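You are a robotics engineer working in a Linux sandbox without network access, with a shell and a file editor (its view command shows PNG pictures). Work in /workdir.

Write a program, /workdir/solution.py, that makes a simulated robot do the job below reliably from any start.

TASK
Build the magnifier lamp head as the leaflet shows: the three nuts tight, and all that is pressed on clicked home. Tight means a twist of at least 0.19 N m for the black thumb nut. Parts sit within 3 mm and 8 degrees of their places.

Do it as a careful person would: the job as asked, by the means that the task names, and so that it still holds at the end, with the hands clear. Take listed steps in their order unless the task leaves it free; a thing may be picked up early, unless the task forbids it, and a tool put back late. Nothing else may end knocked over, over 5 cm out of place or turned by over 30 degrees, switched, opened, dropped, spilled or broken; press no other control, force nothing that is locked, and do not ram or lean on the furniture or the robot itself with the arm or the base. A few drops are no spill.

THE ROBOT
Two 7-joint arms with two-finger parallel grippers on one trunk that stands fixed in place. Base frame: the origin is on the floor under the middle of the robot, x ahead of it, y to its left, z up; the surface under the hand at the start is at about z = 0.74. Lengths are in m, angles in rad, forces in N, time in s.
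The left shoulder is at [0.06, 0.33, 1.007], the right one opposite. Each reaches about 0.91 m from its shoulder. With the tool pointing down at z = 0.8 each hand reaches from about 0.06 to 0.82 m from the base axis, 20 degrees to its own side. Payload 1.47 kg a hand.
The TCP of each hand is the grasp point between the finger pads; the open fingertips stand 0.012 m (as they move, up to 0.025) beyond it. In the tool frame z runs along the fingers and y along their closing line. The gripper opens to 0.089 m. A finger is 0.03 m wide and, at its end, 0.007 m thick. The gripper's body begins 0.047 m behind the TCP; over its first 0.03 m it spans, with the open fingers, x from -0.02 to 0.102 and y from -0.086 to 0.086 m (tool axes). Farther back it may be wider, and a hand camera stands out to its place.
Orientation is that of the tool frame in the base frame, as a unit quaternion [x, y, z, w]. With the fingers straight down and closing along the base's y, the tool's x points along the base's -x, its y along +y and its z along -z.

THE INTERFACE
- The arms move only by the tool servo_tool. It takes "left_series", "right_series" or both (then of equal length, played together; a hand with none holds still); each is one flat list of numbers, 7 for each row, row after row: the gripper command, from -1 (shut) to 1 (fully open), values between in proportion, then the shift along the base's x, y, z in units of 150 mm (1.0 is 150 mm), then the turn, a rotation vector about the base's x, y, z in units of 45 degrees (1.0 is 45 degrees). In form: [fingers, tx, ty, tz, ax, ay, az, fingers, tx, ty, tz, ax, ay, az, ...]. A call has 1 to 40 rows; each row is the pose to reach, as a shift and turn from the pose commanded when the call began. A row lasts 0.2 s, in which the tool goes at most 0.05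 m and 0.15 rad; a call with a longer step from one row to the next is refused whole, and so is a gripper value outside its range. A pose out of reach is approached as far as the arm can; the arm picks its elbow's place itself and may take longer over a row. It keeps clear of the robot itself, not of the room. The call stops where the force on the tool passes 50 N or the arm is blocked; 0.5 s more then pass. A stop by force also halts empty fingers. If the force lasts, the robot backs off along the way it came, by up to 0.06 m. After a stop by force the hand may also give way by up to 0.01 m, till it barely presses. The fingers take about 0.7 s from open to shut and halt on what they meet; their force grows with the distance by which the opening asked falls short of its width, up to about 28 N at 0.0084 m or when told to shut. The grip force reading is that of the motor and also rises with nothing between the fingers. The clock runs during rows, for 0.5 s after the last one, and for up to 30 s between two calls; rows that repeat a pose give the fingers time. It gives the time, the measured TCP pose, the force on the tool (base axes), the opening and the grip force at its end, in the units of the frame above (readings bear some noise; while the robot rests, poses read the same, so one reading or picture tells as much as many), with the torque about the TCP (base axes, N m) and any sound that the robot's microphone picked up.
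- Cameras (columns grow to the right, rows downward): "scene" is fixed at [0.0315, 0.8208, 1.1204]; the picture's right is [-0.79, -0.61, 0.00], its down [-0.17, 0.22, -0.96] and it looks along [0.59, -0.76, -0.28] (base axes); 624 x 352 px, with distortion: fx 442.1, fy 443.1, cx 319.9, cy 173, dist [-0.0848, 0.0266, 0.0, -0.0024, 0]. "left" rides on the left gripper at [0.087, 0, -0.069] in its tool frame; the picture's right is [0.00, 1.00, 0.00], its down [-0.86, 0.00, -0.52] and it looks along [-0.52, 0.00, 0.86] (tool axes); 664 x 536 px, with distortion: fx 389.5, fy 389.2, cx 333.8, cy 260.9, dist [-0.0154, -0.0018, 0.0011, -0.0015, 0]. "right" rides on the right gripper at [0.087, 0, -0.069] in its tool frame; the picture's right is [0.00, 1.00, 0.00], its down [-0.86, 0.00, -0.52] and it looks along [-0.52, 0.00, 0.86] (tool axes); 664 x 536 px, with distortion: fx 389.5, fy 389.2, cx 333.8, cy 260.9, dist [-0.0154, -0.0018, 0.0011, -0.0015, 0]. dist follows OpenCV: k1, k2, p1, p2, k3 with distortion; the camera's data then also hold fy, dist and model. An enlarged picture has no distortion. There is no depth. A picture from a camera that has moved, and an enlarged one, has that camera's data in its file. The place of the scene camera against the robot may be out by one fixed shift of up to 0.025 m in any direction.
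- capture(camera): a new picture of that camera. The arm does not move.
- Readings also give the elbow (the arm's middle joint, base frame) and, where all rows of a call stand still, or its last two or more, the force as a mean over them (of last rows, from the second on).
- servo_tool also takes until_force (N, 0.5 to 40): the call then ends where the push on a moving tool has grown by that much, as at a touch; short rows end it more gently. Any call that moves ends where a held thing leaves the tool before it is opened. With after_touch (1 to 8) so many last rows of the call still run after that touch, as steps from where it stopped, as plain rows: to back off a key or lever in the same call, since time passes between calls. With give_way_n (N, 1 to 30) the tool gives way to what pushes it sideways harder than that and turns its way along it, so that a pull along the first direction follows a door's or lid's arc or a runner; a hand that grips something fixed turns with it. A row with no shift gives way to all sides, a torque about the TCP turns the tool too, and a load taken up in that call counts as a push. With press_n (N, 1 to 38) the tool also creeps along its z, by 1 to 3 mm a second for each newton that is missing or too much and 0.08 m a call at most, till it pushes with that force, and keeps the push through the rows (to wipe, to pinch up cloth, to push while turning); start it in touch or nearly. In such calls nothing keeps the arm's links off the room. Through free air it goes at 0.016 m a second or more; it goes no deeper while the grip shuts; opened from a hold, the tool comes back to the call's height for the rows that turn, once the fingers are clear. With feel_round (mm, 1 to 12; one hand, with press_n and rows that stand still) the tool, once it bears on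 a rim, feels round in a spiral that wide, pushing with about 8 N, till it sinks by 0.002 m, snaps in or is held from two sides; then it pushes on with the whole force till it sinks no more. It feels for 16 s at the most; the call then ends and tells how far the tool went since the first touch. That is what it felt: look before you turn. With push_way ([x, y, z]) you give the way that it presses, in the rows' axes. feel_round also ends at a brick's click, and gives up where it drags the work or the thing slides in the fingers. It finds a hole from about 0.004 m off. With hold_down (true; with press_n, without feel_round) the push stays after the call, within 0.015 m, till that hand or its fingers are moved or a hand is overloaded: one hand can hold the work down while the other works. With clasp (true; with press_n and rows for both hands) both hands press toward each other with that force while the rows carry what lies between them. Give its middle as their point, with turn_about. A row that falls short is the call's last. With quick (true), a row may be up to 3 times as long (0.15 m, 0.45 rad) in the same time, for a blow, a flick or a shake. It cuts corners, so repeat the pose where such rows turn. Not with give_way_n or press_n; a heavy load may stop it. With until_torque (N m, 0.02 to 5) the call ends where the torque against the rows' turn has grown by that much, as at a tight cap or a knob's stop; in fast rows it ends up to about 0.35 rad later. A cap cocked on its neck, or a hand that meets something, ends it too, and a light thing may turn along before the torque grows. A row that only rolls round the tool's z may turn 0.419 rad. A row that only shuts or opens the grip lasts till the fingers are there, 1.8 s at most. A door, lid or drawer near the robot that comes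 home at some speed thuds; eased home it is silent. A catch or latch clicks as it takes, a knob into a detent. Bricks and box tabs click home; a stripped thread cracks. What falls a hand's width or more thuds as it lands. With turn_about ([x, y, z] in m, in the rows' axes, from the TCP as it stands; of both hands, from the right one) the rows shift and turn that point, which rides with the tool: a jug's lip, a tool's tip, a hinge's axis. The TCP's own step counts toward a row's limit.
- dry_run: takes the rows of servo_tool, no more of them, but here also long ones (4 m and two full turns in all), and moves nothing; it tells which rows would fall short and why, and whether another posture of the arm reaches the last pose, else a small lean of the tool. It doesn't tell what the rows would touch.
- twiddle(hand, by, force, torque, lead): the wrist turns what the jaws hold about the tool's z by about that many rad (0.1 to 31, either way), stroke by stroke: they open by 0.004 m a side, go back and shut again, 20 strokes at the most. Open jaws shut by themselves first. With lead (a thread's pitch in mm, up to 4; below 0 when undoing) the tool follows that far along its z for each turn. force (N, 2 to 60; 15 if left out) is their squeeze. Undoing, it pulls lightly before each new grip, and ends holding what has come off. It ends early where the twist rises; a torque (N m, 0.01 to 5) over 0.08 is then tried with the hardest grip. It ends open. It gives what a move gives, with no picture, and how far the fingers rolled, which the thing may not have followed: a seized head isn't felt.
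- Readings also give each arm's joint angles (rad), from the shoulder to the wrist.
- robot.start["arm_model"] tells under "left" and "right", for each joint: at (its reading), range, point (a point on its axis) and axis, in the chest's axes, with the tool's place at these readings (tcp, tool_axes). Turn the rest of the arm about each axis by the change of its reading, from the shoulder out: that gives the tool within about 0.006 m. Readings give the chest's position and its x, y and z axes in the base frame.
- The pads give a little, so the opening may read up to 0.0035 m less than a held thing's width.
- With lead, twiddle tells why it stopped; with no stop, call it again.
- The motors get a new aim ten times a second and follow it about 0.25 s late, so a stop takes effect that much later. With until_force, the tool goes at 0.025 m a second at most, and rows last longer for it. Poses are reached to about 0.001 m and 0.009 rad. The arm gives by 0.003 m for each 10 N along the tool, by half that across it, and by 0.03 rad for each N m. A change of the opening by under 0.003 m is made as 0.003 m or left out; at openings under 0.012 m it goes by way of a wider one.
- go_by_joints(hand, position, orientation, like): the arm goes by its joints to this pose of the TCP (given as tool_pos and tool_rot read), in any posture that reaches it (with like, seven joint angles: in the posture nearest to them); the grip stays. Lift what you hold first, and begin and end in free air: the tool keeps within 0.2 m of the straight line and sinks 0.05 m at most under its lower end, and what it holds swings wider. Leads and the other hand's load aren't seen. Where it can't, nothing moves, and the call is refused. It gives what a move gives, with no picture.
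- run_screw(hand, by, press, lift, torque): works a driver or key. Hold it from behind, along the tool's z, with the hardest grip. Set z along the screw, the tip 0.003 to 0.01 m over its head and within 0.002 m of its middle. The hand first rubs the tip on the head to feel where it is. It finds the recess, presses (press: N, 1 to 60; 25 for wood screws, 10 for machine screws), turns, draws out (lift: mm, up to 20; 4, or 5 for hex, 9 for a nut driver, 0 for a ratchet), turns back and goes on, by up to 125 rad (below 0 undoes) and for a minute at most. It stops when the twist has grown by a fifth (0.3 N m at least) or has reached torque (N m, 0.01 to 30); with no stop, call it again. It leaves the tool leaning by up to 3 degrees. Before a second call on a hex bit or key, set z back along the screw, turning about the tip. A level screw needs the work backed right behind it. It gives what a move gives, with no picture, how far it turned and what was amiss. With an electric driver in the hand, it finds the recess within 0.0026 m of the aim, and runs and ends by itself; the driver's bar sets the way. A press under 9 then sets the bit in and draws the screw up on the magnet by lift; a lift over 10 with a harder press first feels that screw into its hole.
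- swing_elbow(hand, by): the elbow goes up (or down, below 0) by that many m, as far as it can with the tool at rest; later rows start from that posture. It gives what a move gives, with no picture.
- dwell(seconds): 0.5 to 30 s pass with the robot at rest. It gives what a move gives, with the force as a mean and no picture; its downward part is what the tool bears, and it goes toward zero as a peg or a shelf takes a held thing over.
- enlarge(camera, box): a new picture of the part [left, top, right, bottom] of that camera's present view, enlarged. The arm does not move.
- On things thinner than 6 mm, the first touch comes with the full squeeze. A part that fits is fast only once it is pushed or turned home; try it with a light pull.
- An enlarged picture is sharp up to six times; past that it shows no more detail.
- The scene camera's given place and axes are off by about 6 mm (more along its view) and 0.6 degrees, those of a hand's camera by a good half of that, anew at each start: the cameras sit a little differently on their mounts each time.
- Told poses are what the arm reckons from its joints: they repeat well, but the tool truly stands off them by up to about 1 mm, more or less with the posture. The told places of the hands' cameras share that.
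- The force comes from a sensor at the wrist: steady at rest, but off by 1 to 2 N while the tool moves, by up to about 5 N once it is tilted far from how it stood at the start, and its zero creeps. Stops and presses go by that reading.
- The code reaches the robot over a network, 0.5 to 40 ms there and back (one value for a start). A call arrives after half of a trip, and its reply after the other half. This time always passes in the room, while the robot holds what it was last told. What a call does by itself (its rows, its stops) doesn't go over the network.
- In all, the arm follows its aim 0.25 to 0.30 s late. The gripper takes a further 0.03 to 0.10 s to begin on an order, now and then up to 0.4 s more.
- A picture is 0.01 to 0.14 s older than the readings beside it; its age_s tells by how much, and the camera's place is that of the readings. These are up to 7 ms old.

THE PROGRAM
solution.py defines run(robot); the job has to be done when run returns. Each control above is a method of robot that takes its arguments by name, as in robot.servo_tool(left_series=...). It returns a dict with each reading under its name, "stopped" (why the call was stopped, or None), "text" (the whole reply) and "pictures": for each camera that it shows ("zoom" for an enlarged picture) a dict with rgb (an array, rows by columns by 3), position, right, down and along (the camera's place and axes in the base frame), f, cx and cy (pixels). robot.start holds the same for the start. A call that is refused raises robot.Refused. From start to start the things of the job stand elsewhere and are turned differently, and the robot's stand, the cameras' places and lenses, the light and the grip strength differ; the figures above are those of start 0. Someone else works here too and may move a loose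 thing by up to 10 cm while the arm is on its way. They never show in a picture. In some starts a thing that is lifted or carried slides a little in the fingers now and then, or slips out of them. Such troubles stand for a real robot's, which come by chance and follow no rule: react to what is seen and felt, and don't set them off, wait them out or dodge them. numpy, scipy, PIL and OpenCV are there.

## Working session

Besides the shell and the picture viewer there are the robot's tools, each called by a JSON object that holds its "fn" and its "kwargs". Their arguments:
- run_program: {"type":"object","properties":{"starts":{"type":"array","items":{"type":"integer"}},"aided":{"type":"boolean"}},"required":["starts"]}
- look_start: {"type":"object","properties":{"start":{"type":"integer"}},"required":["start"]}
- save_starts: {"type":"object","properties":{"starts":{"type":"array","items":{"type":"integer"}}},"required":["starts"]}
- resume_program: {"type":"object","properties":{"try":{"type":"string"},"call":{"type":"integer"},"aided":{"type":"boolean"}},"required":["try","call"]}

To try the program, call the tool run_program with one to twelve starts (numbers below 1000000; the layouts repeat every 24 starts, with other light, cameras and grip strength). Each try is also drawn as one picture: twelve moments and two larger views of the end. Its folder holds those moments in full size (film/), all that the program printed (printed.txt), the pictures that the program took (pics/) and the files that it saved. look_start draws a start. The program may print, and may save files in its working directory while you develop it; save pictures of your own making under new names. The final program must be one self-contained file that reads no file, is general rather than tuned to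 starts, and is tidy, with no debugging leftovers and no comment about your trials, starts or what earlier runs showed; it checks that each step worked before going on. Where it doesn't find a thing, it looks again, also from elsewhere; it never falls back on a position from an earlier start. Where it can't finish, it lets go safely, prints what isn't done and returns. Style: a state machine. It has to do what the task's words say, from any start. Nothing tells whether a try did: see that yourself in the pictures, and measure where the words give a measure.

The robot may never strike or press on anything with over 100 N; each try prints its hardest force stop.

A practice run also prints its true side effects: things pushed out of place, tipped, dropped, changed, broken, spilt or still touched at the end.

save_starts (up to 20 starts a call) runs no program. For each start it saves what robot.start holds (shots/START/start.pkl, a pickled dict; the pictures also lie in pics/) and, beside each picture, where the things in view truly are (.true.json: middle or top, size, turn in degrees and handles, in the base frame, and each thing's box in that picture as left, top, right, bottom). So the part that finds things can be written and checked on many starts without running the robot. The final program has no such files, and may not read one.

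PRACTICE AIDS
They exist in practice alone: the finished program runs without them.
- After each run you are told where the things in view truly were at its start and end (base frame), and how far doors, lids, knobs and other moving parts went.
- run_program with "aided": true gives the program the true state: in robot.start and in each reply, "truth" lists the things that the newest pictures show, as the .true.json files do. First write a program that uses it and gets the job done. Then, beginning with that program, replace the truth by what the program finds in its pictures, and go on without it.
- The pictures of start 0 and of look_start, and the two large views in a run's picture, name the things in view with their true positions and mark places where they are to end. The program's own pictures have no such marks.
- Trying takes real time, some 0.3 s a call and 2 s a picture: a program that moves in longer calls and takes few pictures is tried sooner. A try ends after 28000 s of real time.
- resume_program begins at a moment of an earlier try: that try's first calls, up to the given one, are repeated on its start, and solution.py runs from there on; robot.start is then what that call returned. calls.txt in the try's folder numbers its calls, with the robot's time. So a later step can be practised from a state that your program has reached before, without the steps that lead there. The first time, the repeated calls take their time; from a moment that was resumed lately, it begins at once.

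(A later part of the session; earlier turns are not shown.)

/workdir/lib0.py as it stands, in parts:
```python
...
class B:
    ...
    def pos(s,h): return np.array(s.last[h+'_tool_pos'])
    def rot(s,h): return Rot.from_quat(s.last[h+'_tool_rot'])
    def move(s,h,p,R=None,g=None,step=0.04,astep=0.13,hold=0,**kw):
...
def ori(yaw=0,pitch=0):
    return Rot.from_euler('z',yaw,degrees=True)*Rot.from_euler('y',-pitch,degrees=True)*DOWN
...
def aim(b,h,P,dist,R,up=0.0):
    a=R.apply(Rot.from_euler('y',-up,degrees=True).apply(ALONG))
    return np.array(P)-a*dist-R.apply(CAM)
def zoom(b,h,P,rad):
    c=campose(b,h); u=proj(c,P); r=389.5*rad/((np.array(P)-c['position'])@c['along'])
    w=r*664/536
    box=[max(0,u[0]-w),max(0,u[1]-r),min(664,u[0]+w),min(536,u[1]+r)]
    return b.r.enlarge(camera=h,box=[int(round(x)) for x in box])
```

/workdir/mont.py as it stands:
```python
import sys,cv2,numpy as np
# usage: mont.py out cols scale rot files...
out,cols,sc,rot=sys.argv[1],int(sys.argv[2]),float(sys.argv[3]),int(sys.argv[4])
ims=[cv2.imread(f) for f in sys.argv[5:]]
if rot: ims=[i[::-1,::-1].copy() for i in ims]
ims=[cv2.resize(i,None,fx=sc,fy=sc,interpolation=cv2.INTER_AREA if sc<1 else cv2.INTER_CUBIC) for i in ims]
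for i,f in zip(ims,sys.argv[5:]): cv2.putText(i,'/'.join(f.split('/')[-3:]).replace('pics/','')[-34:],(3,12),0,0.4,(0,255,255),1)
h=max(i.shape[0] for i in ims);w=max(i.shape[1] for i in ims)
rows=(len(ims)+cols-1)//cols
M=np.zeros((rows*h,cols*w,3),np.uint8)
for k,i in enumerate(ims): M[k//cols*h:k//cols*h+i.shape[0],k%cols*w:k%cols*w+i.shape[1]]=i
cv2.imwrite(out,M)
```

{"fn": "run_program", "kwargs": {"starts": [0], "aided": true}}

```text
start 0: the program ran to its end; ended at 38 s after 36 calls; force stops 0; side effects: none; picture: runs/006_start0/film.png
truly, at the start (base frame, m): cushion ring middle [0.712, -0.314, 0.754], turned -44.0 degrees; magnifier lens middle [0.526, -0.309, 0.757], turned 35.0 degrees; clamp ring middle [0.741, -0.133, 0.756], turned -90.0 degrees; black thumb nut middle [0.473, 0.191, 0.752], turned 92.0 degrees; black thumb nut middle [0.467, -0.019, 0.747], turned 45.0 degrees; black thumb nut middle [0.567, -0.191, 0.757], turned -98.0 degrees; yellow bulb unit middle [0.539, 0.197, 0.759], turned -90.0 degrees; yellow bulb unit middle [0.626, 0.469, 0.749], turned -40.0 degrees; yellow bulb unit middle [0.502, 0.287, 0.759], turned 111.0 degrees; purple bulb unit middle [0.489, 0.345, 0.759], turned -44.0 degrees; purple bulb unit middle [0.509, 0.425, 0.759], turned 92.0 degrees; purple bulb unit middle [0.552, 0.475, 0.749], turned -154.0 degrees; lamp driver middle [0.612, -0.116, 0.76], turned 119.0 degrees; red plug-in fuse middle [0.669, -0.23, 0.755], turned -161.0 degrees; neck hood middle [0.769, 0.137, 0.768], turned -90.0 degrees; dimmer knob middle [0.769, -0.021, 0.758], turned -90.0 degrees
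truly, at the end (base frame, m): cushion ring middle [0.712, -0.314, 0.754], turned -44.0 degrees; magnifier lens middle [0.526, -0.309, 0.757], turned 35.0 degrees; clamp ring middle [0.741, -0.133, 0.756], turned -90.0 degrees; black thumb nut middle [0.473, 0.191, 0.752], turned 92.0 degrees; black thumb nut middle [0.467, -0.019, 0.747], turned 45.0 degrees; black thumb nut middle [0.567, -0.191, 0.757], turned -98.0 degrees; yellow bulb unit middle [0.539, 0.197, 0.759], turned -90.0 degrees; yellow bulb unit middle [0.626, 0.469, 0.749], turned -40.0 degrees; yellow bulb unit middle [0.502, 0.287, 0.759], turned 111.0 degrees; purple bulb unit middle [0.489, 0.345, 0.759], turned -44.0 degrees; purple bulb unit middle [0.509, 0.425, 0.759], turned 92.0 degrees; purple bulb unit middle [0.552, 0.475, 0.749], turned -154.0 degrees; lamp driver middle [0.612, -0.116, 0.76], turned 119.0 degrees; red plug-in fuse middle [0.669, -0.23, 0.755], turned -161.0 degrees; neck hood middle [0.769, 0.137, 0.768], turned -90.0 degrees; dimmer knob middle [0.769, -0.021, 0.758], turned -90.0 degrees
and cy of its own {'position': array([0.5567, 0.1481, 0.9747]), 'right': array([ 0.8395,  0.5434, -0.0021]), 'down': array([ 0.4659, -0.7176,  0.5177]), 'along': array([ 0.2798, -0.4355, -0.8556]), 'f': 536.6, 'cx': 330.4, 'cy': 292.6, 'age_s': 0.044}
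-45 -31 [0.6472 0.0228 0.906 ] [0.6097 0.0674 0.9045] [-20.96 -16.39  -9.75] None
1.37 times; it has an f, cx and cy of its own {'position': array([0.5645, 0.1348, 0.9812]), 'right': array([ 0.8207,  0.5712, -0.0158]), 'down': array([ 0.5168, -0.7302,  0.4469]), 'along': array([ 0.2438, -0.3749, -0.8944]), 'f': 533.9, 'cx': 329.0, 'cy': 286.8, 'age_s': 0.033}
60 0 [0.5989 0.0134 0.905 ] [0.6005 0.0166 0.905 ] [-0.02  0.26  0.16] None
1.40 times; it has an f, cx and cy of its own {'position': array([ 0.5574, -0.0584,  0.9751]), 'right': array([-0.8675,  0.4975,  0.0037]), 'down': array([0.4282, 0.743 , 0.5145]), 'along': array([ 0.2532,  0.4478, -0.8575]), 'f': 547.1, 'cx': 332.6, 'cy': 275.0, 'age_s': 0.051}
0 25 [0.5038 0.05   0.8847] [0.5036 0.0496 0.8847] [-0.2   0.04 -0.16] None
1.53 times; it has an f, cx and cy of its own {'position': array([0.3957, 0.0499, 0.9114]), 'right': array([ 9.0e-04,  1.0e+00, -2.8e-03]), 'down': array([0.5574, 0.0019, 0.8302]), 'along': array([ 0.8302, -0.0023, -0.5574]), 'f': 597.1, 'cx': 328.1, 'cy': 268.5, 'age_s': 0.03}
zero [0.5499, 0.0498, 0.9003] 19.7
zero [0.5498, 0.0498, 0.9002] 20.4
zero [0.5498, 0.0498, 0.9003] 21.2
+0.2x [0.5498, 0.0498, 0.9003] [0.0, 1.0, 0.004, 0.001]
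+0.2x [0.5498, 0.0498, 0.9003] [0.0, 1.0, 0.004, 0.001]
+0.2x [0.5507, 0.0503, 0.9002] [0.0, 1.0, 0.004, 0.001]
+0.2x [0.5512, 0.0496, 0.9002] [0.0, 1.0, 0.004, 0.001]
+0.2x [0.5513, 0.0496, 0.9002] [0.0, 1.0, 0.004, 0.001]
+0.2x [0.5512, 0.0496, 0.9001] [0.0, 1.0, 0.004, 0.001]
+0.2x [0.5513, 0.0496, 0.9002] [0.0, 1.0, 0.004, 0.001]
+0.2x [0.5512, 0.0496, 0.9002] [0.0, 1.0, 0.004, 0.001]
-0.2x +.2y [0.5512, 0.0496, 0.9002] [0.0, 1.0, 0.004, 0.001]
-0.2x +.2y [0.5512, 0.0496, 0.9002] [0.0, 1.0, 0.004, 0.001]
-0.2x +.2y [0.5506, 0.0505, 0.9002] [0.0, 1.0, 0.004, 0.001]
-0.2x +.2y [0.5506, 0.0504, 0.9001] [0.0, 1.0, 0.004, 0.001]
-0.2x +.2y [0.5506, 0.0504, 0.9002] [0.0, 1.0, 0.004, 0.001]
-0.2x +.2y [0.5506, 0.0504, 0.9002] [0.0, 1.0, 0.004, 0.001]
-0.2x +.2y [0.5501, 0.0513, 0.9] [0.0, 1.0, 0.004, 0.001]
-0.2x +.2y [0.5501, 0.0512, 0.9] [0.0, 1.0, 0.004, 0.001]
dwell [0.5501, 0.0512, 0.9001] [0.0, -0.1, 0.0]
dwell [0.5501, 0.0512, 0.9] [-0.1, -0.2, 0.1]
dwell [0.5501, 0.0512, 0.9] [-0.1, -0.1, 0.1]
```

```bash
cd /workdir; P=runs/006_start0/pics; ls $P | grep png| tr '\n' ' '; cut -c1-150 runs/006_start0/printed.txt | head -12; python3 mont.py /tmp/a.png 2 1.2 1 $P/00{3,5}_zoom.png $P/01{1,3}_zoom.png
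```

```text
000_left.png 000_right.png 000_scene.png 003_zoom.png 006_zoom.png 008_zoom.png 010_zoom.png 013_zoom.png 015_zoom.png 0 -31 [0.6585 0.05   0.906 ] [0.6055 0.0802 0.929 ] [ 0.22 -7.1  -0.06] None
1.55 times; it has an f, cx and cy of its own {'position': array([0.5541, 0.0797, 1.0282]), 'right': array([0.0021, 1.    , 0.0029]), 'down': array([ 
0 0 [0.5778 0.05   0.905 ] [0.5779 0.0502 0.905 ] [-0.23  0.34  0.  ] None
1.42 times; it has an f, cx and cy of its own {'position': array([0.4919, 0.0506, 0.9754]), 'right': array([ 4.0e-04,  1.0e+00, -2.8e-03]), 'down': ar
-90 0 [0.62   0.0923 0.905 ] [0.6039 0.075  0.9047] [-0.08  0.08 32.87] None
1.38 times; it has an f, cx and cy of its own {'position': array([0.5567, 0.1481, 0.9747]), 'right': array([ 0.8395,  0.5434, -0.0021]), 'down': array
-45 -31 [0.6472 0.0228 0.906 ] [0.6097 0.0674 0.9045] [-20.96 -16.39  -9.75] None
1.37 times; it has an f, cx and cy of its own {'position': array([0.5645, 0.1348, 0.9812]), 'right': array([ 0.8207,  0.5712, -0.0158]), 'down': array
60 0 [0.5989 0.0134 0.905 ] [0.6005 0.0166 0.905 ] [-0.02  0.26  0.16] None
1.40 times; it has an f, cx and cy of its own {'position': array([ 0.5574, -0.0584,  0.9751]), 'right': array([-0.8675,  0.4975,  0.0037]), 'down': ar
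0 25 [0.5038 0.05   0.8847] [0.5036 0.0496 0.8847] [-0.2   0.04 -0.16] None
1.53 times; it has an f, cx and cy of its own {'position': array([0.3957, 0.0499, 0.9114]), 'right': array([ 9.0e-04,  1.0e+00, -2.8e-03]), 'down': ar[ WARN:0@0.019] global loadsave.cpp:275 findDecoder imread_('runs/006_start0/pics/005_zoom.png'): can't open/read file: check file path/integrity
[ WARN:0@0.019] global loadsave.cpp:275 findDecoder imread_('runs/006_start0/pics/011_zoom.png'): can't open/read file: check file path/integrity
Traceback (most recent call last):
  File "/workdir/mont.py", line 5, in <module>
    if rot: ims=[i[::-1,::-1].copy() for i in ims]
                 ~^^^^^^^^^^^
TypeError: 'NoneType' object is not subscriptable
```

View /tmp/a.png

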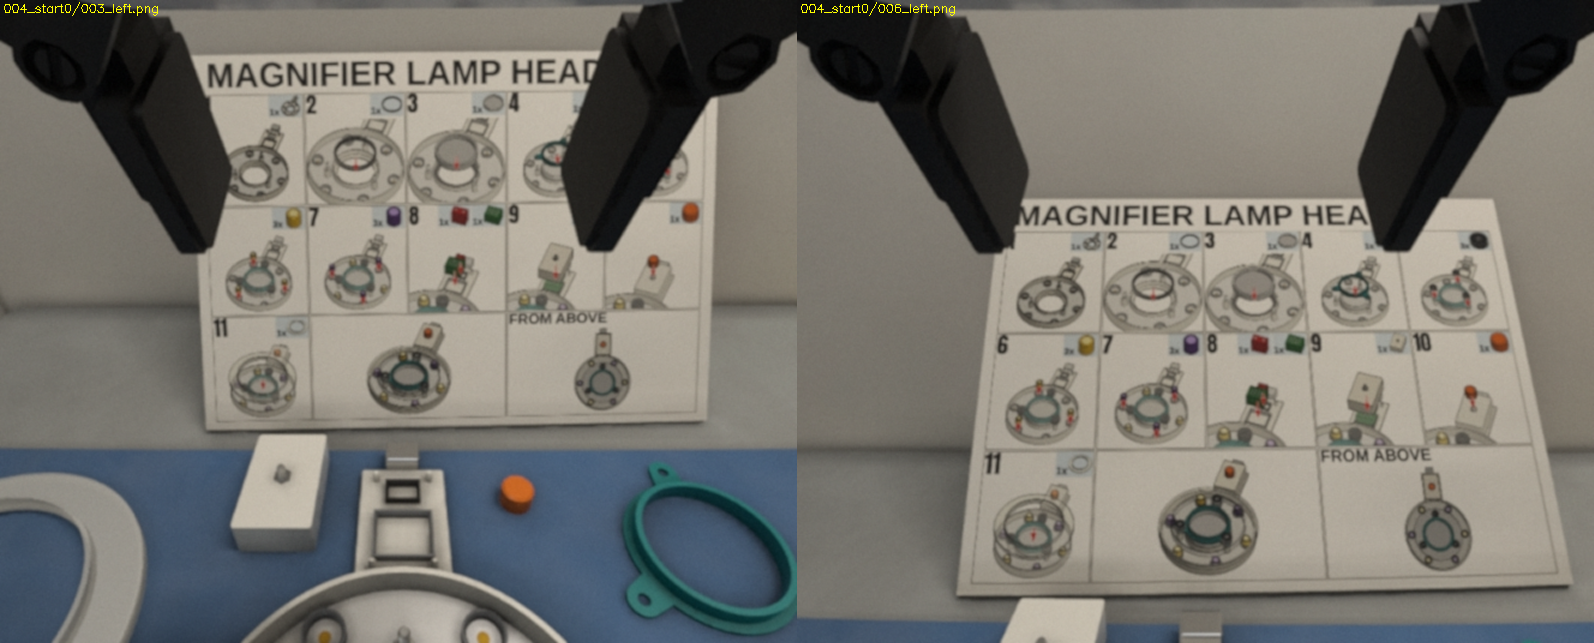

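```bash
cd /workdir; P=runs/006_start0/pics; python3 mont.py /tmp/a.png 2 1.2 1 $P/00{3,6}_zoom.png $P/01{3,5}_zoom.png
```

```text
(no output)
```

View /tmp/a.png

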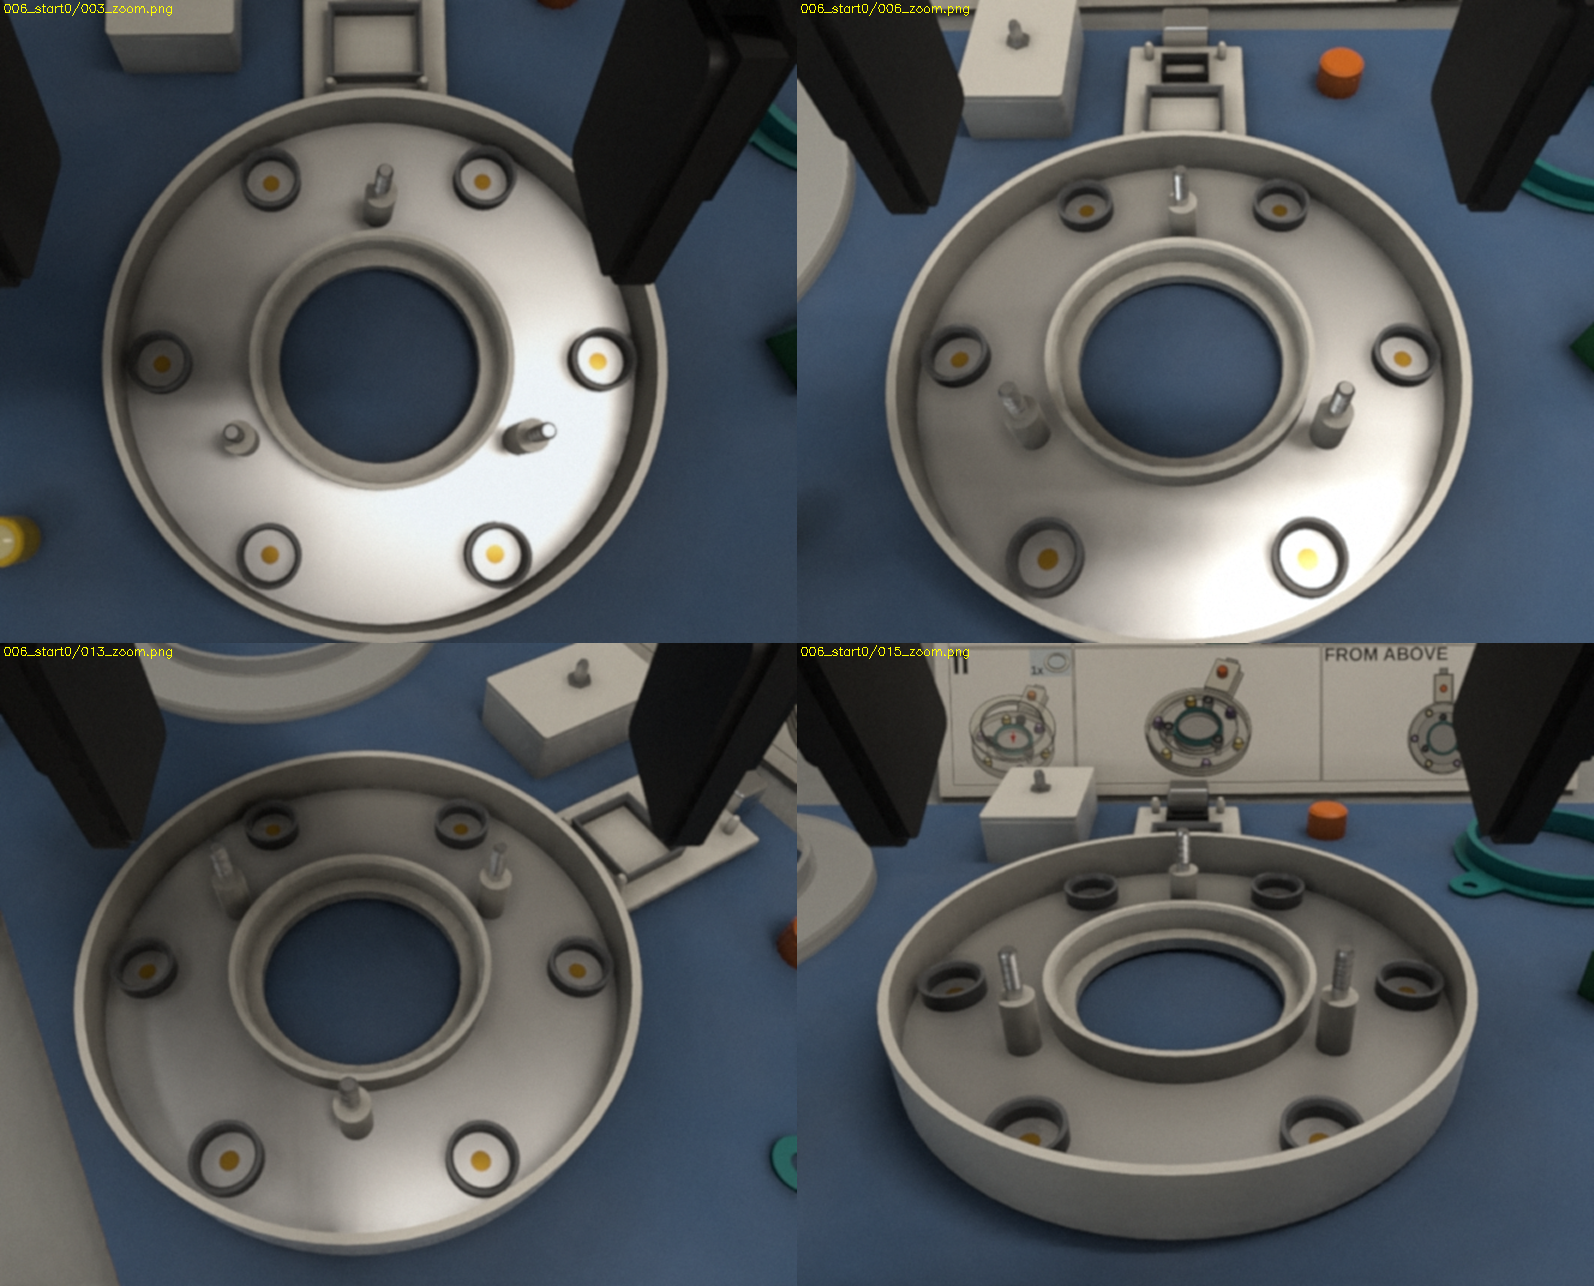

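```bash
cd /workdir; cat lib0.py > solution.py; cat >> solution.py <<'E'
import pickle
def dry(b,h,p,R):
    d=np.array(p)-b.pos(h); rv=(R*b.rot(h).inv()).as_rotvec()
    return b.r.dry_run(**{h+'_series':[1]+list(d/.15)+list(rv/(np.pi/4))})['text']
def run(robot):
    b=B(robot)
    b.move('right',[0.4,-0.4,1.0])
    b.move('left',[0.55,0.1,0.9])
    for p,R in [([0.71,0,0.8],ori()),([0.70,0,0.8],ori()),([0.69,0,0.8],ori()),([0.83,0,0.79],ori(0,30)),([0.83,0,0.79],ori(0,40)),([0.78,0.05,0.79],ori(0,15))]:
        print(p,dry(b,'left',p,R))
    def view(h,P,rad,yaw,pitch,dist,up=0,zmin=0.82):
        R=ori(yaw,pitch); p=aim(b,h,P,dist,R,up); p[2]=max(p[2],zmin)
        if np.linalg.norm(p-b.pos(h))>0.06: b.move(h,[*b.pos(h)[:2],max(0.88,b.pos(h)[2])])
        b.move(h,[p[0],p[1],max(0.88,p[2])],R); b.move(h,p,R,hold=1)
        print(h,P,p.round(3),b.pos(h)); zoom(b,h,P,rad)
    N=[0.75,0.05,0.76]
    view('left',N,0.06,0,0,0.22,10,0.85)
    view('left',N,0.06,-30,20,0.18,0,0.83)
    view('left',N,0.06,40,10,0.2,0,0.85)
    view('left',[0.769,0.137,0.77],0.055,-30,20,0.18,0,0.84)
    view('left',[0.539,0.197,0.759],0.02,0,20,0.15)
    view('left',[0.473,0.191,0.752],0.02,40,20,0.15)
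    view('left',[0.473,0.191,0.752],0.02,0,-20,0.17)
    view('left',[0.68,0.32,0.76],0.12,0,0,0.27)
    view('left',[0.6,0.32,0.76],0.05,0,25,0.17)
    b.move('left',[0.4,0.35,1.0],ori())
    view('right',[0.712,-0.314,0.754],0.05,0,15,0.17)
    view('right',[0.526,-0.309,0.757],0.05,0,25,0.17)
    view('right',[0.526,-0.309,0.757],0.05,0,-25,0.2)
    view('right',[0.741,-0.133,0.756],0.07,0,20,0.2)
    view('right',[0.567,-0.191,0.757],0.02,0,20,0.15)
    view('right',[0.612,-0.116,0.76],0.025,0,20,0.15)
    view('right',[0.669,-0.23,0.755],0.02,0,20,0.15)
    view('right',[0.669,-0.23,0.755],0.02,-110,20,0.15)
    view('right',[0.769,-0.021,0.758],0.02,15,25,0.16,0,0.83)
    # fingers of the right hand, seen by the left
    b.move('right',[0.5,-0.1,1.0],ori(0,0))
    b.move('left',[0.4,0.35,1.0],ori())
    P=np.array([0.5,-0.1,1.0])
    R=ori(-50,55); p=aim(b,'left',P,0.3,R); b.move('left',p,R,hold=1); print(p,b.pos('left'))
    b.move('right',[0.5,-0.1,1.0],ori(40,0))
    zoom(b,'left',P+[0,0,0.05],0.13)
    zoom(b,'left',P,0.05)
    b.move('right',[0.5,-0.1,1.0],ori(40,0),g=-0.55,hold=3); print(b.last['right_finger_gap'])
    zoom(b,'left',P,0.05); robot.capture(camera='right')
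    b.move('right',[0.5,-0.1,1.0],ori(-50,0),hold=1)
    zoom(b,'left',P+[0,0,0.05],0.13)
    zoom(b,'left',P,0.05)
    b.move('right',[0.5,-0.1,1.0],ori(-50,0),g=1,hold=3)
    zoom(b,'left',P,0.07)
E
```

```text
(no output)
```

{"fn": "run_program", "kwargs": {"starts": [0]}}

```text
start 0: the program ran to its end; ended at 101 s after 91 calls; force stops 0; side effects: none; picture: runs/007_start0/film.png
truly, at the start (base frame, m): cushion ring middle [0.712, -0.314, 0.754], turned -44.0 degrees; magnifier lens middle [0.526, -0.309, 0.757], turned 35.0 degrees; clamp ring middle [0.741, -0.133, 0.756], turned -90.0 degrees; black thumb nut middle [0.473, 0.191, 0.752], turned 92.0 degrees; black thumb nut middle [0.467, -0.019, 0.747], turned 45.0 degrees; black thumb nut middle [0.567, -0.191, 0.757], turned -98.0 degrees; yellow bulb unit middle [0.539, 0.197, 0.759], turned -90.0 degrees; yellow bulb unit middle [0.626, 0.469, 0.749], turned -40.0 degrees; yellow bulb unit middle [0.502, 0.287, 0.759], turned 111.0 degrees; purple bulb unit middle [0.489, 0.345, 0.759], turned -44.0 degrees; purple bulb unit middle [0.509, 0.425, 0.759], turned 92.0 degrees; purple bulb unit middle [0.552, 0.475, 0.749], turned -154.0 degrees; lamp driver middle [0.612, -0.116, 0.76], turned 119.0 degrees; red plug-in fuse middle [0.669, -0.23, 0.755], turned -161.0 degrees; neck hood middle [0.769, 0.137, 0.768], turned -90.0 degrees; dimmer knob middle [0.769, -0.021, 0.758], turned -90.0 degrees
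truly, at the end (base frame, m): cushion ring middle [0.712, -0.314, 0.754], turned -44.0 degrees; magnifier lens middle [0.526, -0.309, 0.757], turned 35.0 degrees; clamp ring middle [0.741, -0.133, 0.756], turned -90.0 degrees; black thumb nut middle [0.473, 0.191, 0.752], turned 92.0 degrees; black thumb nut middle [0.467, -0.019, 0.747], turned 45.0 degrees; black thumb nut middle [0.567, -0.191, 0.757], turned -98.0 degrees; yellow bulb unit middle [0.539, 0.197, 0.759], turned -90.0 degrees; yellow bulb unit middle [0.626, 0.469, 0.749], turned -40.0 degrees; yellow bulb unit middle [0.502, 0.287, 0.759], turned 111.0 degrees; purple bulb unit middle [0.489, 0.345, 0.759], turned -44.0 degrees; purple bulb unit middle [0.509, 0.425, 0.759], turned 92.0 degrees; purple bulb unit middle [0.552, 0.475, 0.749], turned -154.0 degrees; lamp driver middle [0.612, -0.116, 0.76], turned 119.0 degrees; red plug-in fuse middle [0.669, -0.23, 0.755], turned -161.0 degrees; neck hood middle [0.769, 0.137, 0.768], turned -90.0 degrees; dimmer knob middle [0.769, -0.021, 0.758], turned -90.0 degrees
[0.71, 0, 0.8] left hand would fall short: row 1 (row 1: the arm is stretched; short by 0.005 m and 0.0 rad; no clear posture reaches the last pose from here; it does with the tool turned by [0.0, -0.262, 0.0] rad about the base axes)
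[0.7, 0, 0.8] every row is in reach
[0.69, 0, 0.8] every row is in reach
[0.83, 0, 0.79] left hand would fall short: row 1 (row 1: the arm is stretched; short by 0.012 m and 0.017 rad; no clear posture reaches the last pose from here)
[0.83, 0, 0.79] every row is in reach
[0.78, 0.05, 0.79] every row is in reach
left [0.75, 0.05, 0.76] [0.692 0.05  0.857] [0.6923 0.0502 0.8565]
left [0.75, 0.05, 0.76] [0.72  0.067 0.838] [0.7212 0.0703 0.8371]
left [0.75, 0.05, 0.76] [0.724 0.028 0.858] [0.724  0.0285 0.8578]
left [0.769, 0.137, 0.77] [0.739 0.154 0.848] [0.7395 0.1568 0.8481]
left [0.539, 0.197, 0.759] [0.528 0.197 0.82 ] [0.5285 0.1975 0.8195]
left [0.473, 0.191, 0.752] [0.464 0.184 0.82 ] [0.4652 0.1828 0.8204]
left [0.473, 0.191, 0.752] [0.498 0.191 0.824] [0.4981 0.1913 0.8235]
left [0.68, 0.32, 0.76] [0.627 0.32  0.922] [0.6015 0.2909 0.9144]
left [0.6, 0.32, 0.76] [0.567 0.32  0.829] [0.5662 0.3189 0.8582]
right [0.712, -0.314, 0.754] [ 0.691 -0.314  0.828] [ 0.6922 -0.3134  0.8285]
right [0.526, -0.309, 0.757] [ 0.493 -0.309  0.826] [ 0.4929 -0.3094  0.8257]
right [0.526, -0.309, 0.757] [ 0.554 -0.309  0.857] [ 0.5543 -0.3094  0.8565]
right [0.741, -0.133, 0.756] [ 0.691 -0.133  0.846] [ 0.6895 -0.1329  0.8463]
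right [0.567, -0.191, 0.757] [ 0.556 -0.191  0.82 ] [ 0.5556 -0.1919  0.8205]
right [0.612, -0.116, 0.76] [ 0.601 -0.116  0.82 ] [ 0.6004 -0.1162  0.8196]
right [0.669, -0.23, 0.755] [ 0.658 -0.23   0.82 ] [ 0.6576 -0.231   0.8199]
right [0.669, -0.23, 0.755] [ 0.673 -0.219  0.82 ] [ 0.6735 -0.2194  0.82  ]
right [0.769, -0.021, 0.758] [ 0.745 -0.027  0.83 ] [ 0.7458 -0.0279  0.8312]
[0.376008   0.04776791 1.0519334 ] [0.3757 0.0473 1.051 ]
0.0196
```

```bash
cd /workdir; R=$(ls -d runs/* | tail -1); cat $R/printed.txt; ls $R/pics | grep png | tr '\n' ' '; Z=($(ls $R/pics/*zoom.png)); python3 mont.py /tmp/a.png 3 1 1 ${Z[@]:0:9}; python3 mont.py /tmp/b.png 3 1 1 ${Z[@]:9:9}; python3 mont.py /tmp/c.png 3 1 1 ${Z[@]:18:9}
```

```text
[0.71, 0, 0.8] left hand would fall short: row 1 (row 1: the arm is stretched; short by 0.005 m and 0.0 rad; no clear posture reaches the last pose from here; it does with the tool turned by [0.0, -0.262, 0.0] rad about the base axes)
[0.7, 0, 0.8] every row is in reach
[0.69, 0, 0.8] every row is in reach
[0.83, 0, 0.79] left hand would fall short: row 1 (row 1: the arm is stretched; short by 0.012 m and 0.017 rad; no clear posture reaches the last pose from here)
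[0.83, 0, 0.79] every row is in reach
[0.78, 0.05, 0.79] every row is in reach
left [0.75, 0.05, 0.76] [0.692 0.05  0.857] [0.6923 0.0502 0.8565]
left [0.75, 0.05, 0.76] [0.72  0.067 0.838] [0.7212 0.0703 0.8371]
left [0.75, 0.05, 0.76] [0.724 0.028 0.858] [0.724  0.0285 0.8578]
left [0.769, 0.137, 0.77] [0.739 0.154 0.848] [0.7395 0.1568 0.8481]
left [0.539, 0.197, 0.759] [0.528 0.197 0.82 ] [0.5285 0.1975 0.8195]
left [0.473, 0.191, 0.752] [0.464 0.184 0.82 ] [0.4652 0.1828 0.8204]
left [0.473, 0.191, 0.752] [0.498 0.191 0.824] [0.4981 0.1913 0.8235]
left [0.68, 0.32, 0.76] [0.627 0.32  0.922] [0.6015 0.2909 0.9144]
left [0.6, 0.32, 0.76] [0.567 0.32  0.829] [0.5662 0.3189 0.8582]
right [0.712, -0.314, 0.754] [ 0.691 -0.314  0.828] [ 0.6922 -0.3134  0.8285]
right [0.526, -0.309, 0.757] [ 0.493 -0.309  0.826] [ 0.4929 -0.3094  0.8257]
right [0.526, -0.309, 0.757] [ 0.554 -0.309  0.857] [ 0.5543 -0.3094  0.8565]
right [0.741, -0.133, 0.756] [ 0.691 -0.133  0.846] [ 0.6895 -0.1329  0.8463]
right [0.567, -0.191, 0.757] [ 0.556 -0.191  0.82 ] [ 0.5556 -0.1919  0.8205]
right [0.612, -0.116, 0.76] [ 0.601 -0.116  0.82 ] [ 0.6004 -0.1162  0.8196]
right [0.669, -0.23, 0.755] [ 0.658 -0.23   0.82 ] [ 0.6576 -0.231   0.8199]
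right [0.669, -0.23, 0.755] [ 0.673 -0.219  0.82 ] [ 0.6735 -0.2194  0.82  ]
right [0.769, -0.021, 0.758] [ 0.745 -0.027  0.83 ] [ 0.7458 -0.0279  0.8312]
[0.376008   0.04776791 1.0519334 ] [0.3757 0.0473 1.051 ]
0.0196
000_left.png 000_right.png 000_scene.png 013_zoom.png 016_zoom.png 020_zoom.png 025_zoom.png 030_zoom.png 034_zoom.png 038_zoom.png 042_zoom.png 047_zoom.png 053_zoom.png 058_zoom.png 063_zoom.png 067_zoom.png 072_zoom.png 077_zoom.png 082_zoom.png 086_zoom.png 091_zoom.png 097_zoom.png 098_zoom.png 101_zoom.png 102_right.png 104_zoom.png 105_zoom.png 107_zoom.png 
```

View /tmp/a.png

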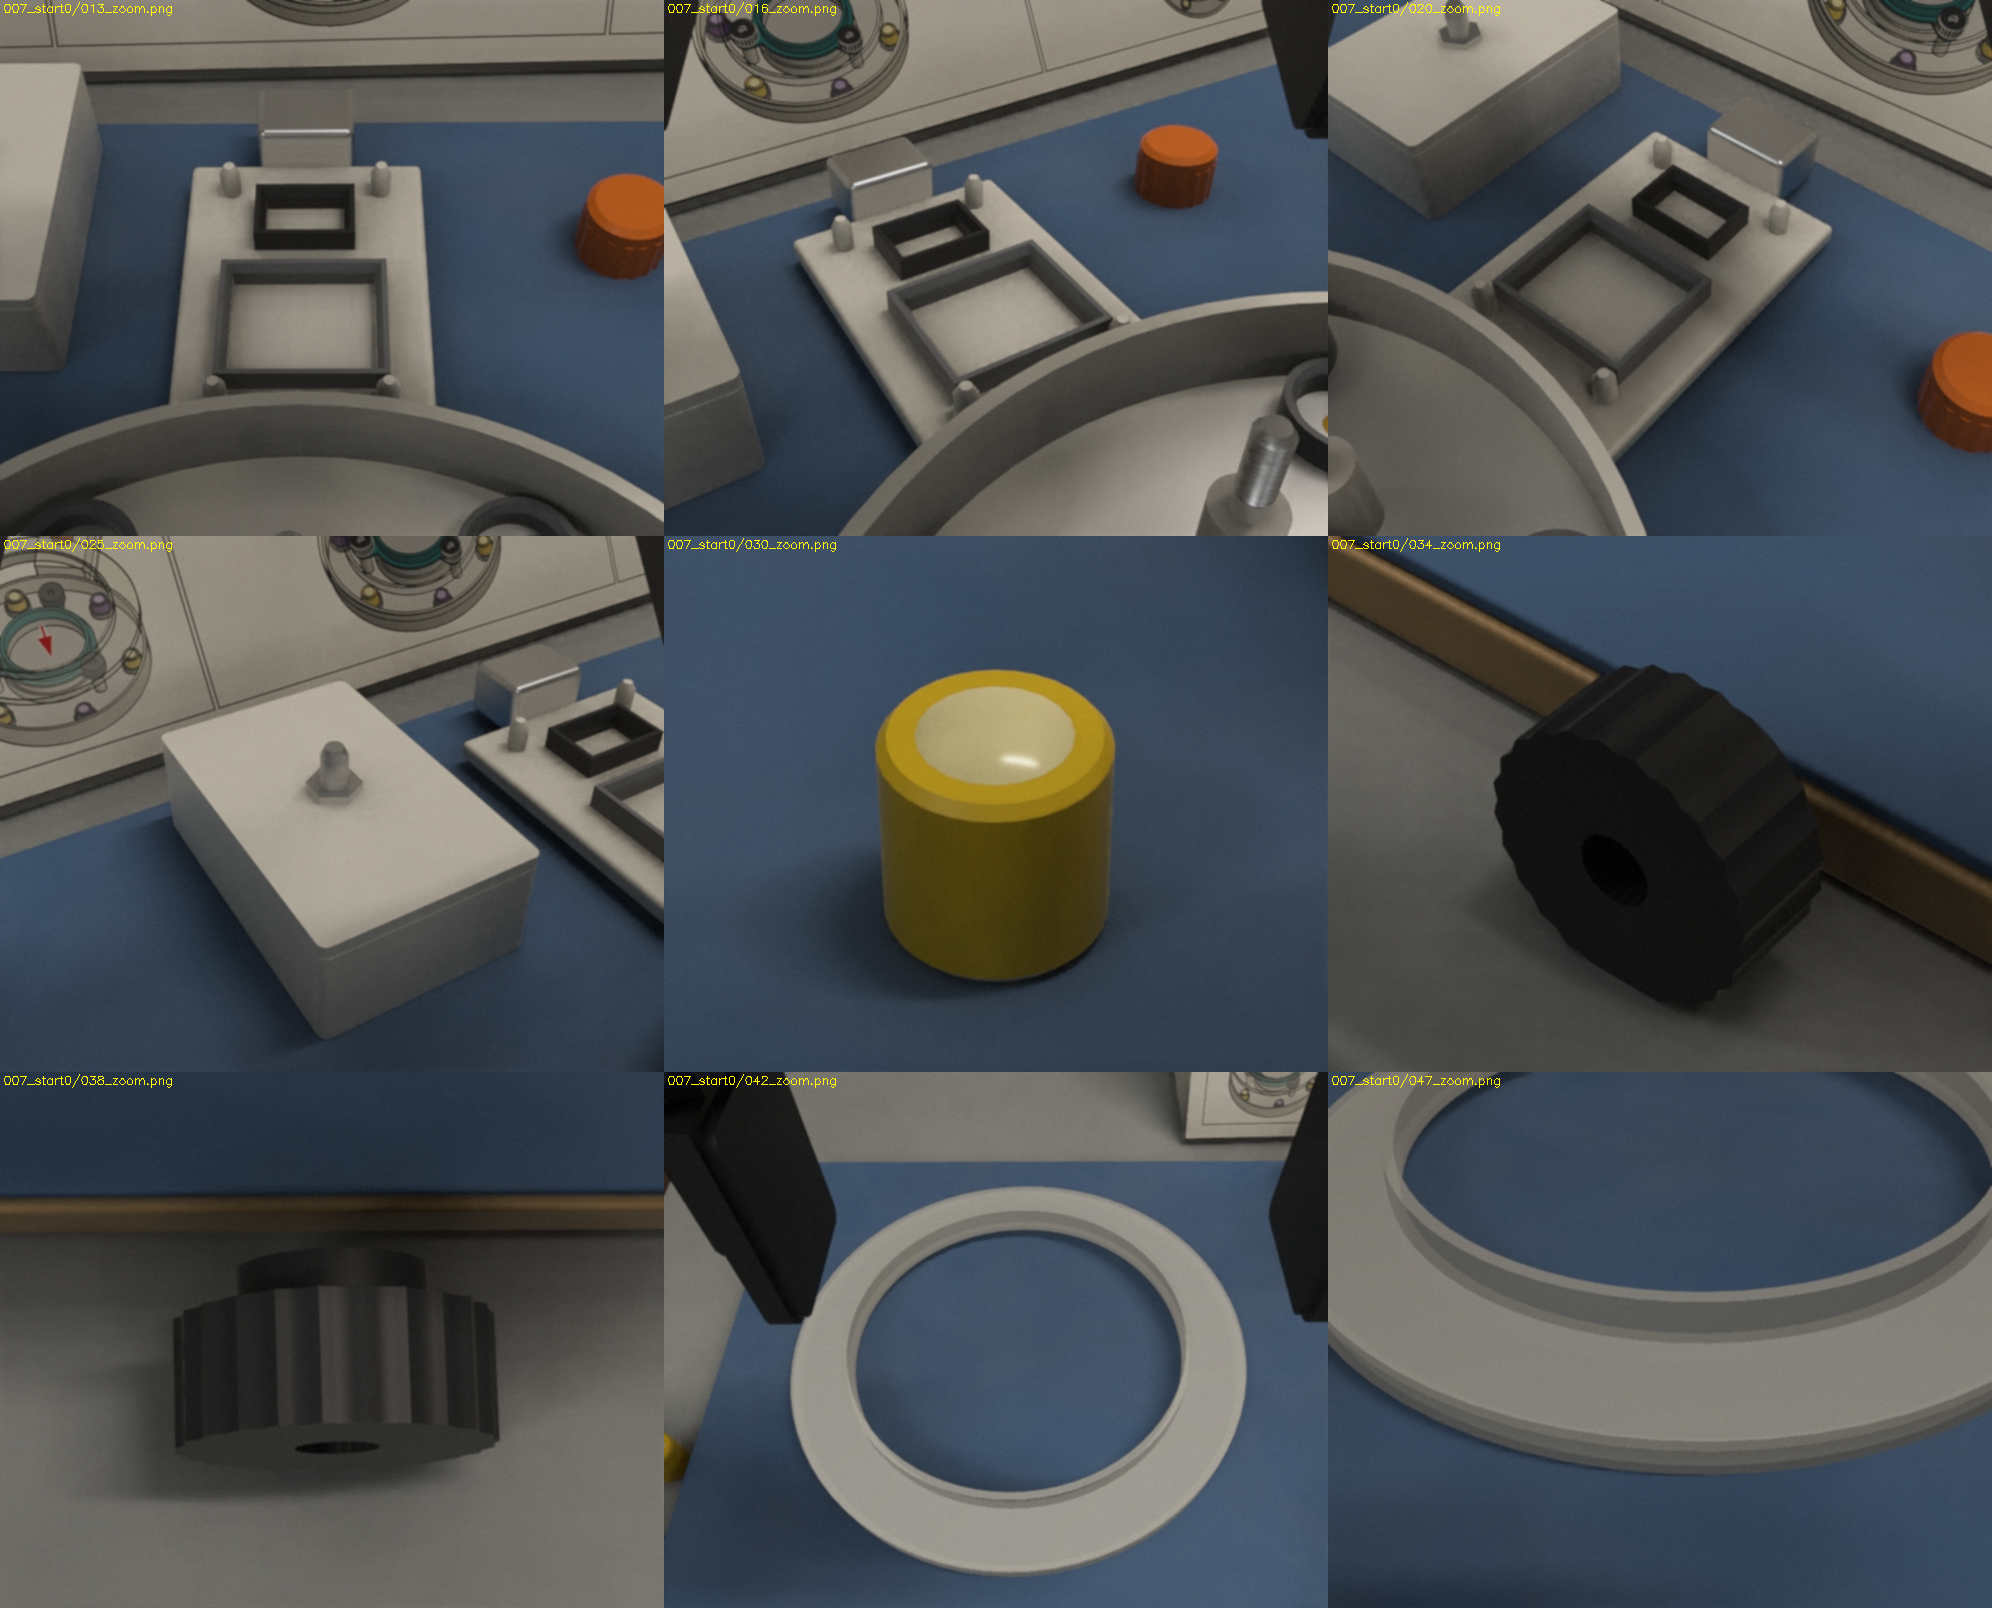

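View /tmp/b.png

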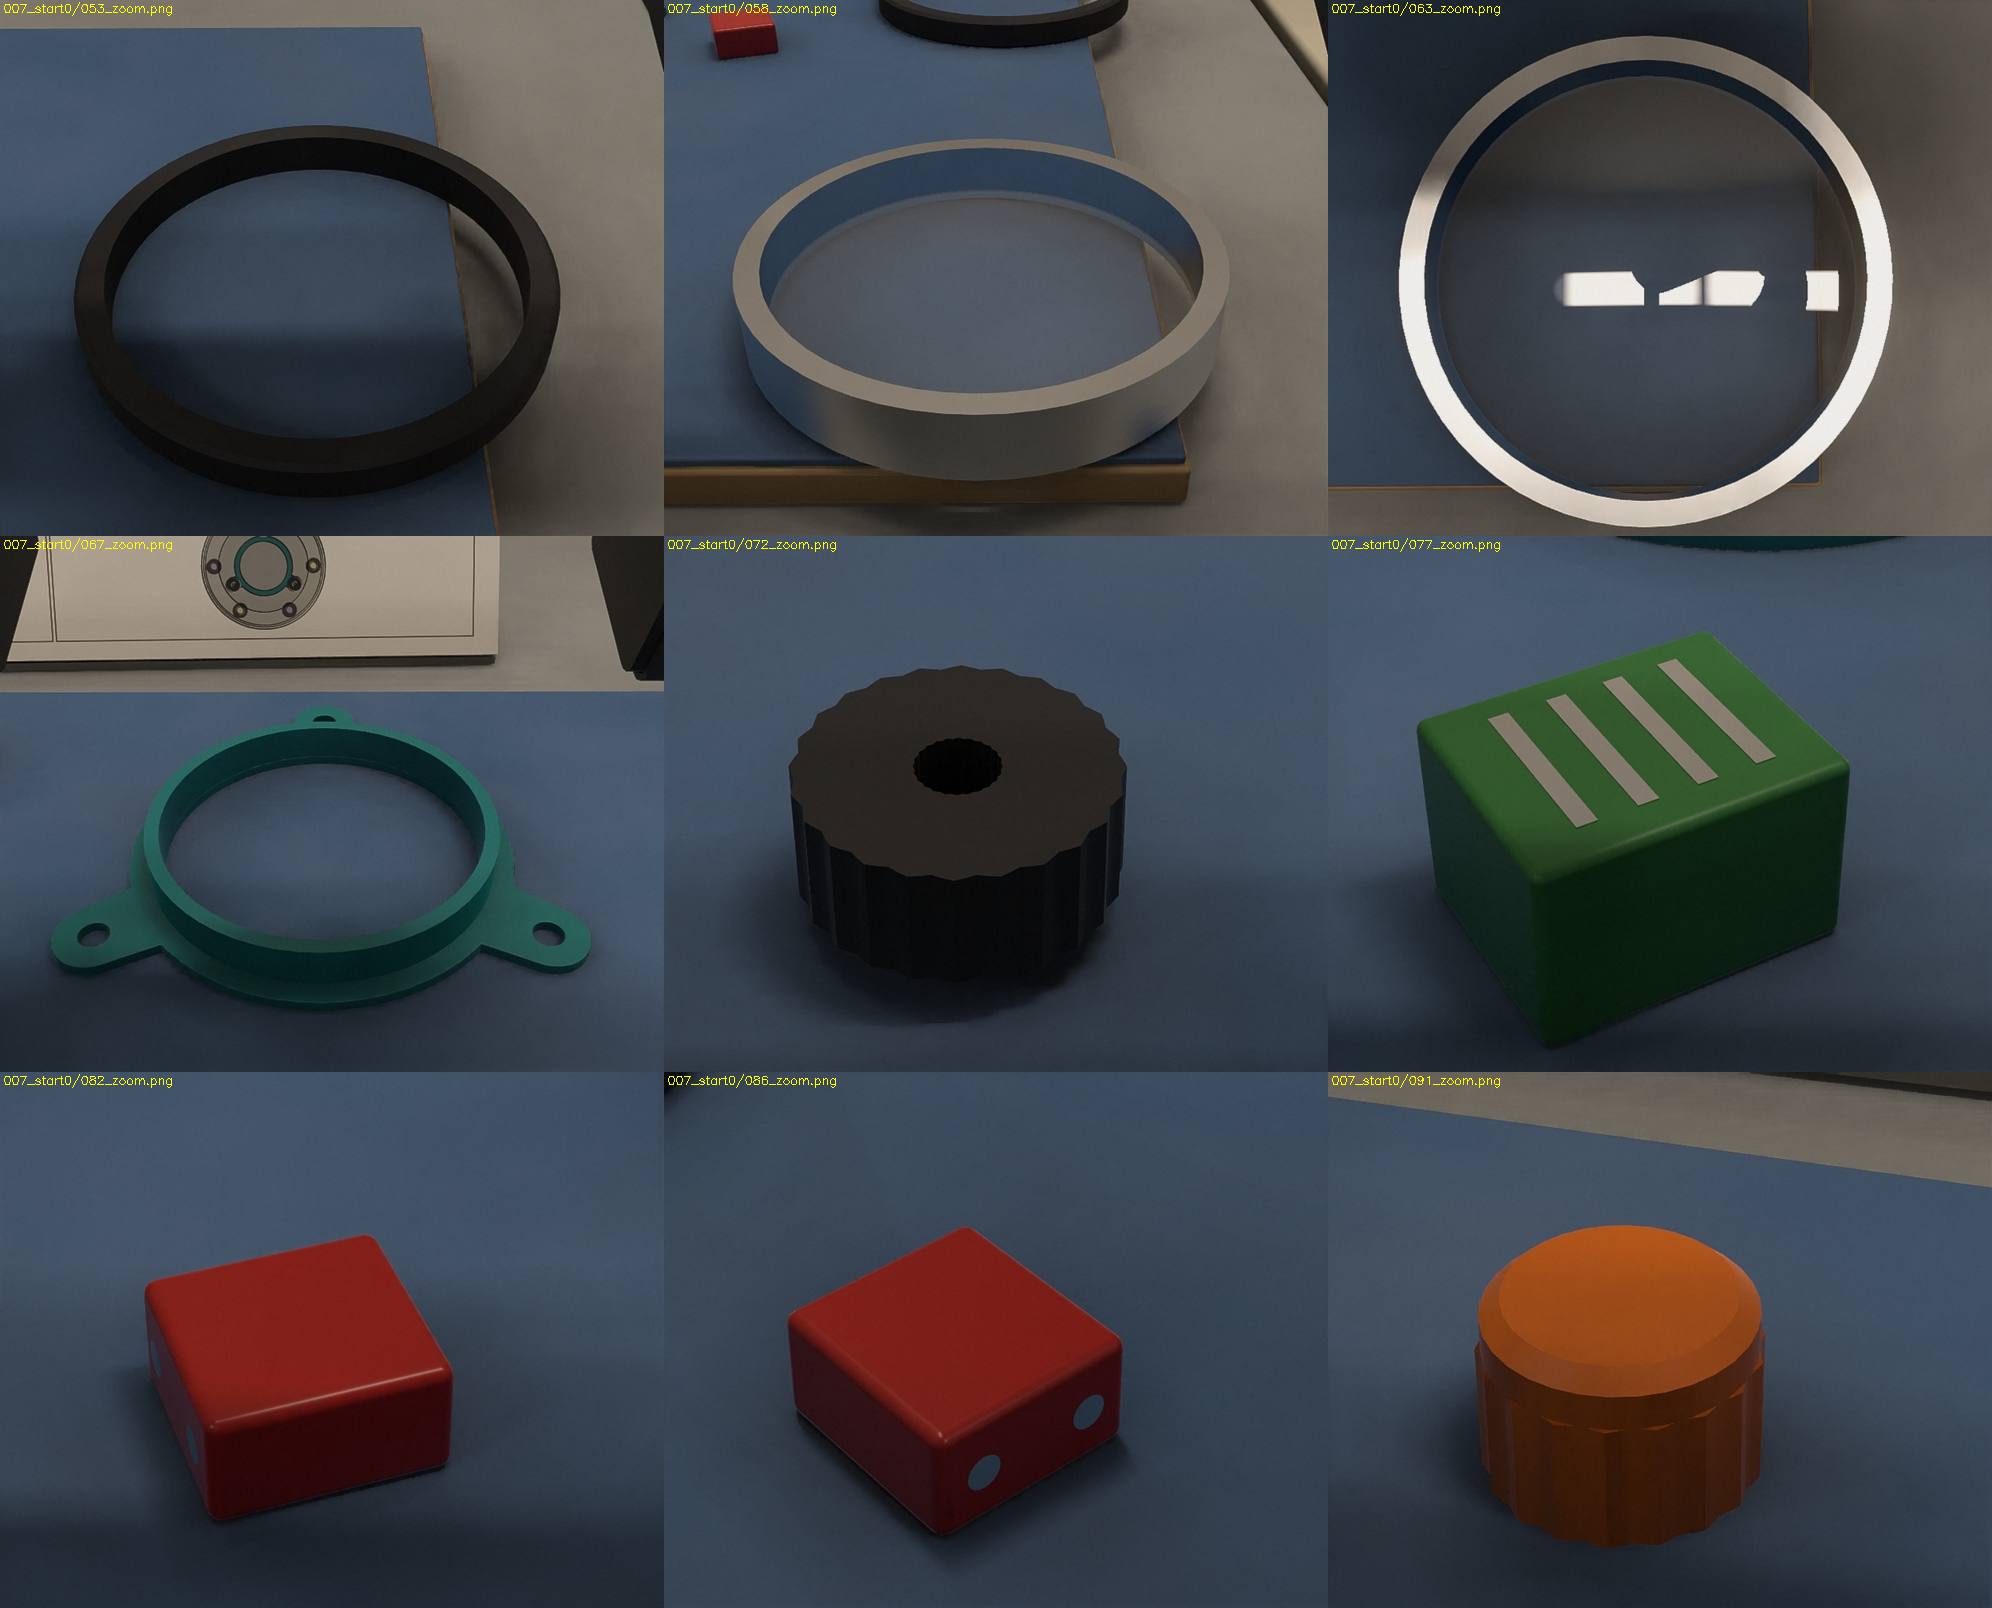

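```bash
cd /workdir; R=$(ls -d runs/* | tail -1); P=$R/pics;  python3 mont.py /tmp/c.png 3 0.9 1 $P/{097,098,101,104,105,107}_zoom.png; sed -n 30,46p $R/calls.txt
```

```text
30 29.2 s enlarge
31 31.5 s servo_tool
32 32.7 s servo_tool
33 32.7 s enlarge
34 33.6 s servo_tool
35 35.0 s servo_tool
36 35.7 s servo_tool
37 35.7 s enlarge
38 36.5 s servo_tool
39 37.8 s servo_tool
40 38.7 s servo_tool
41 38.7 s enlarge
42 40.8 s servo_tool
43 41.5 s servo_tool
44 44.8 s servo_tool
45 46.7 s servo_tool
46 46.7 s enlarge
```

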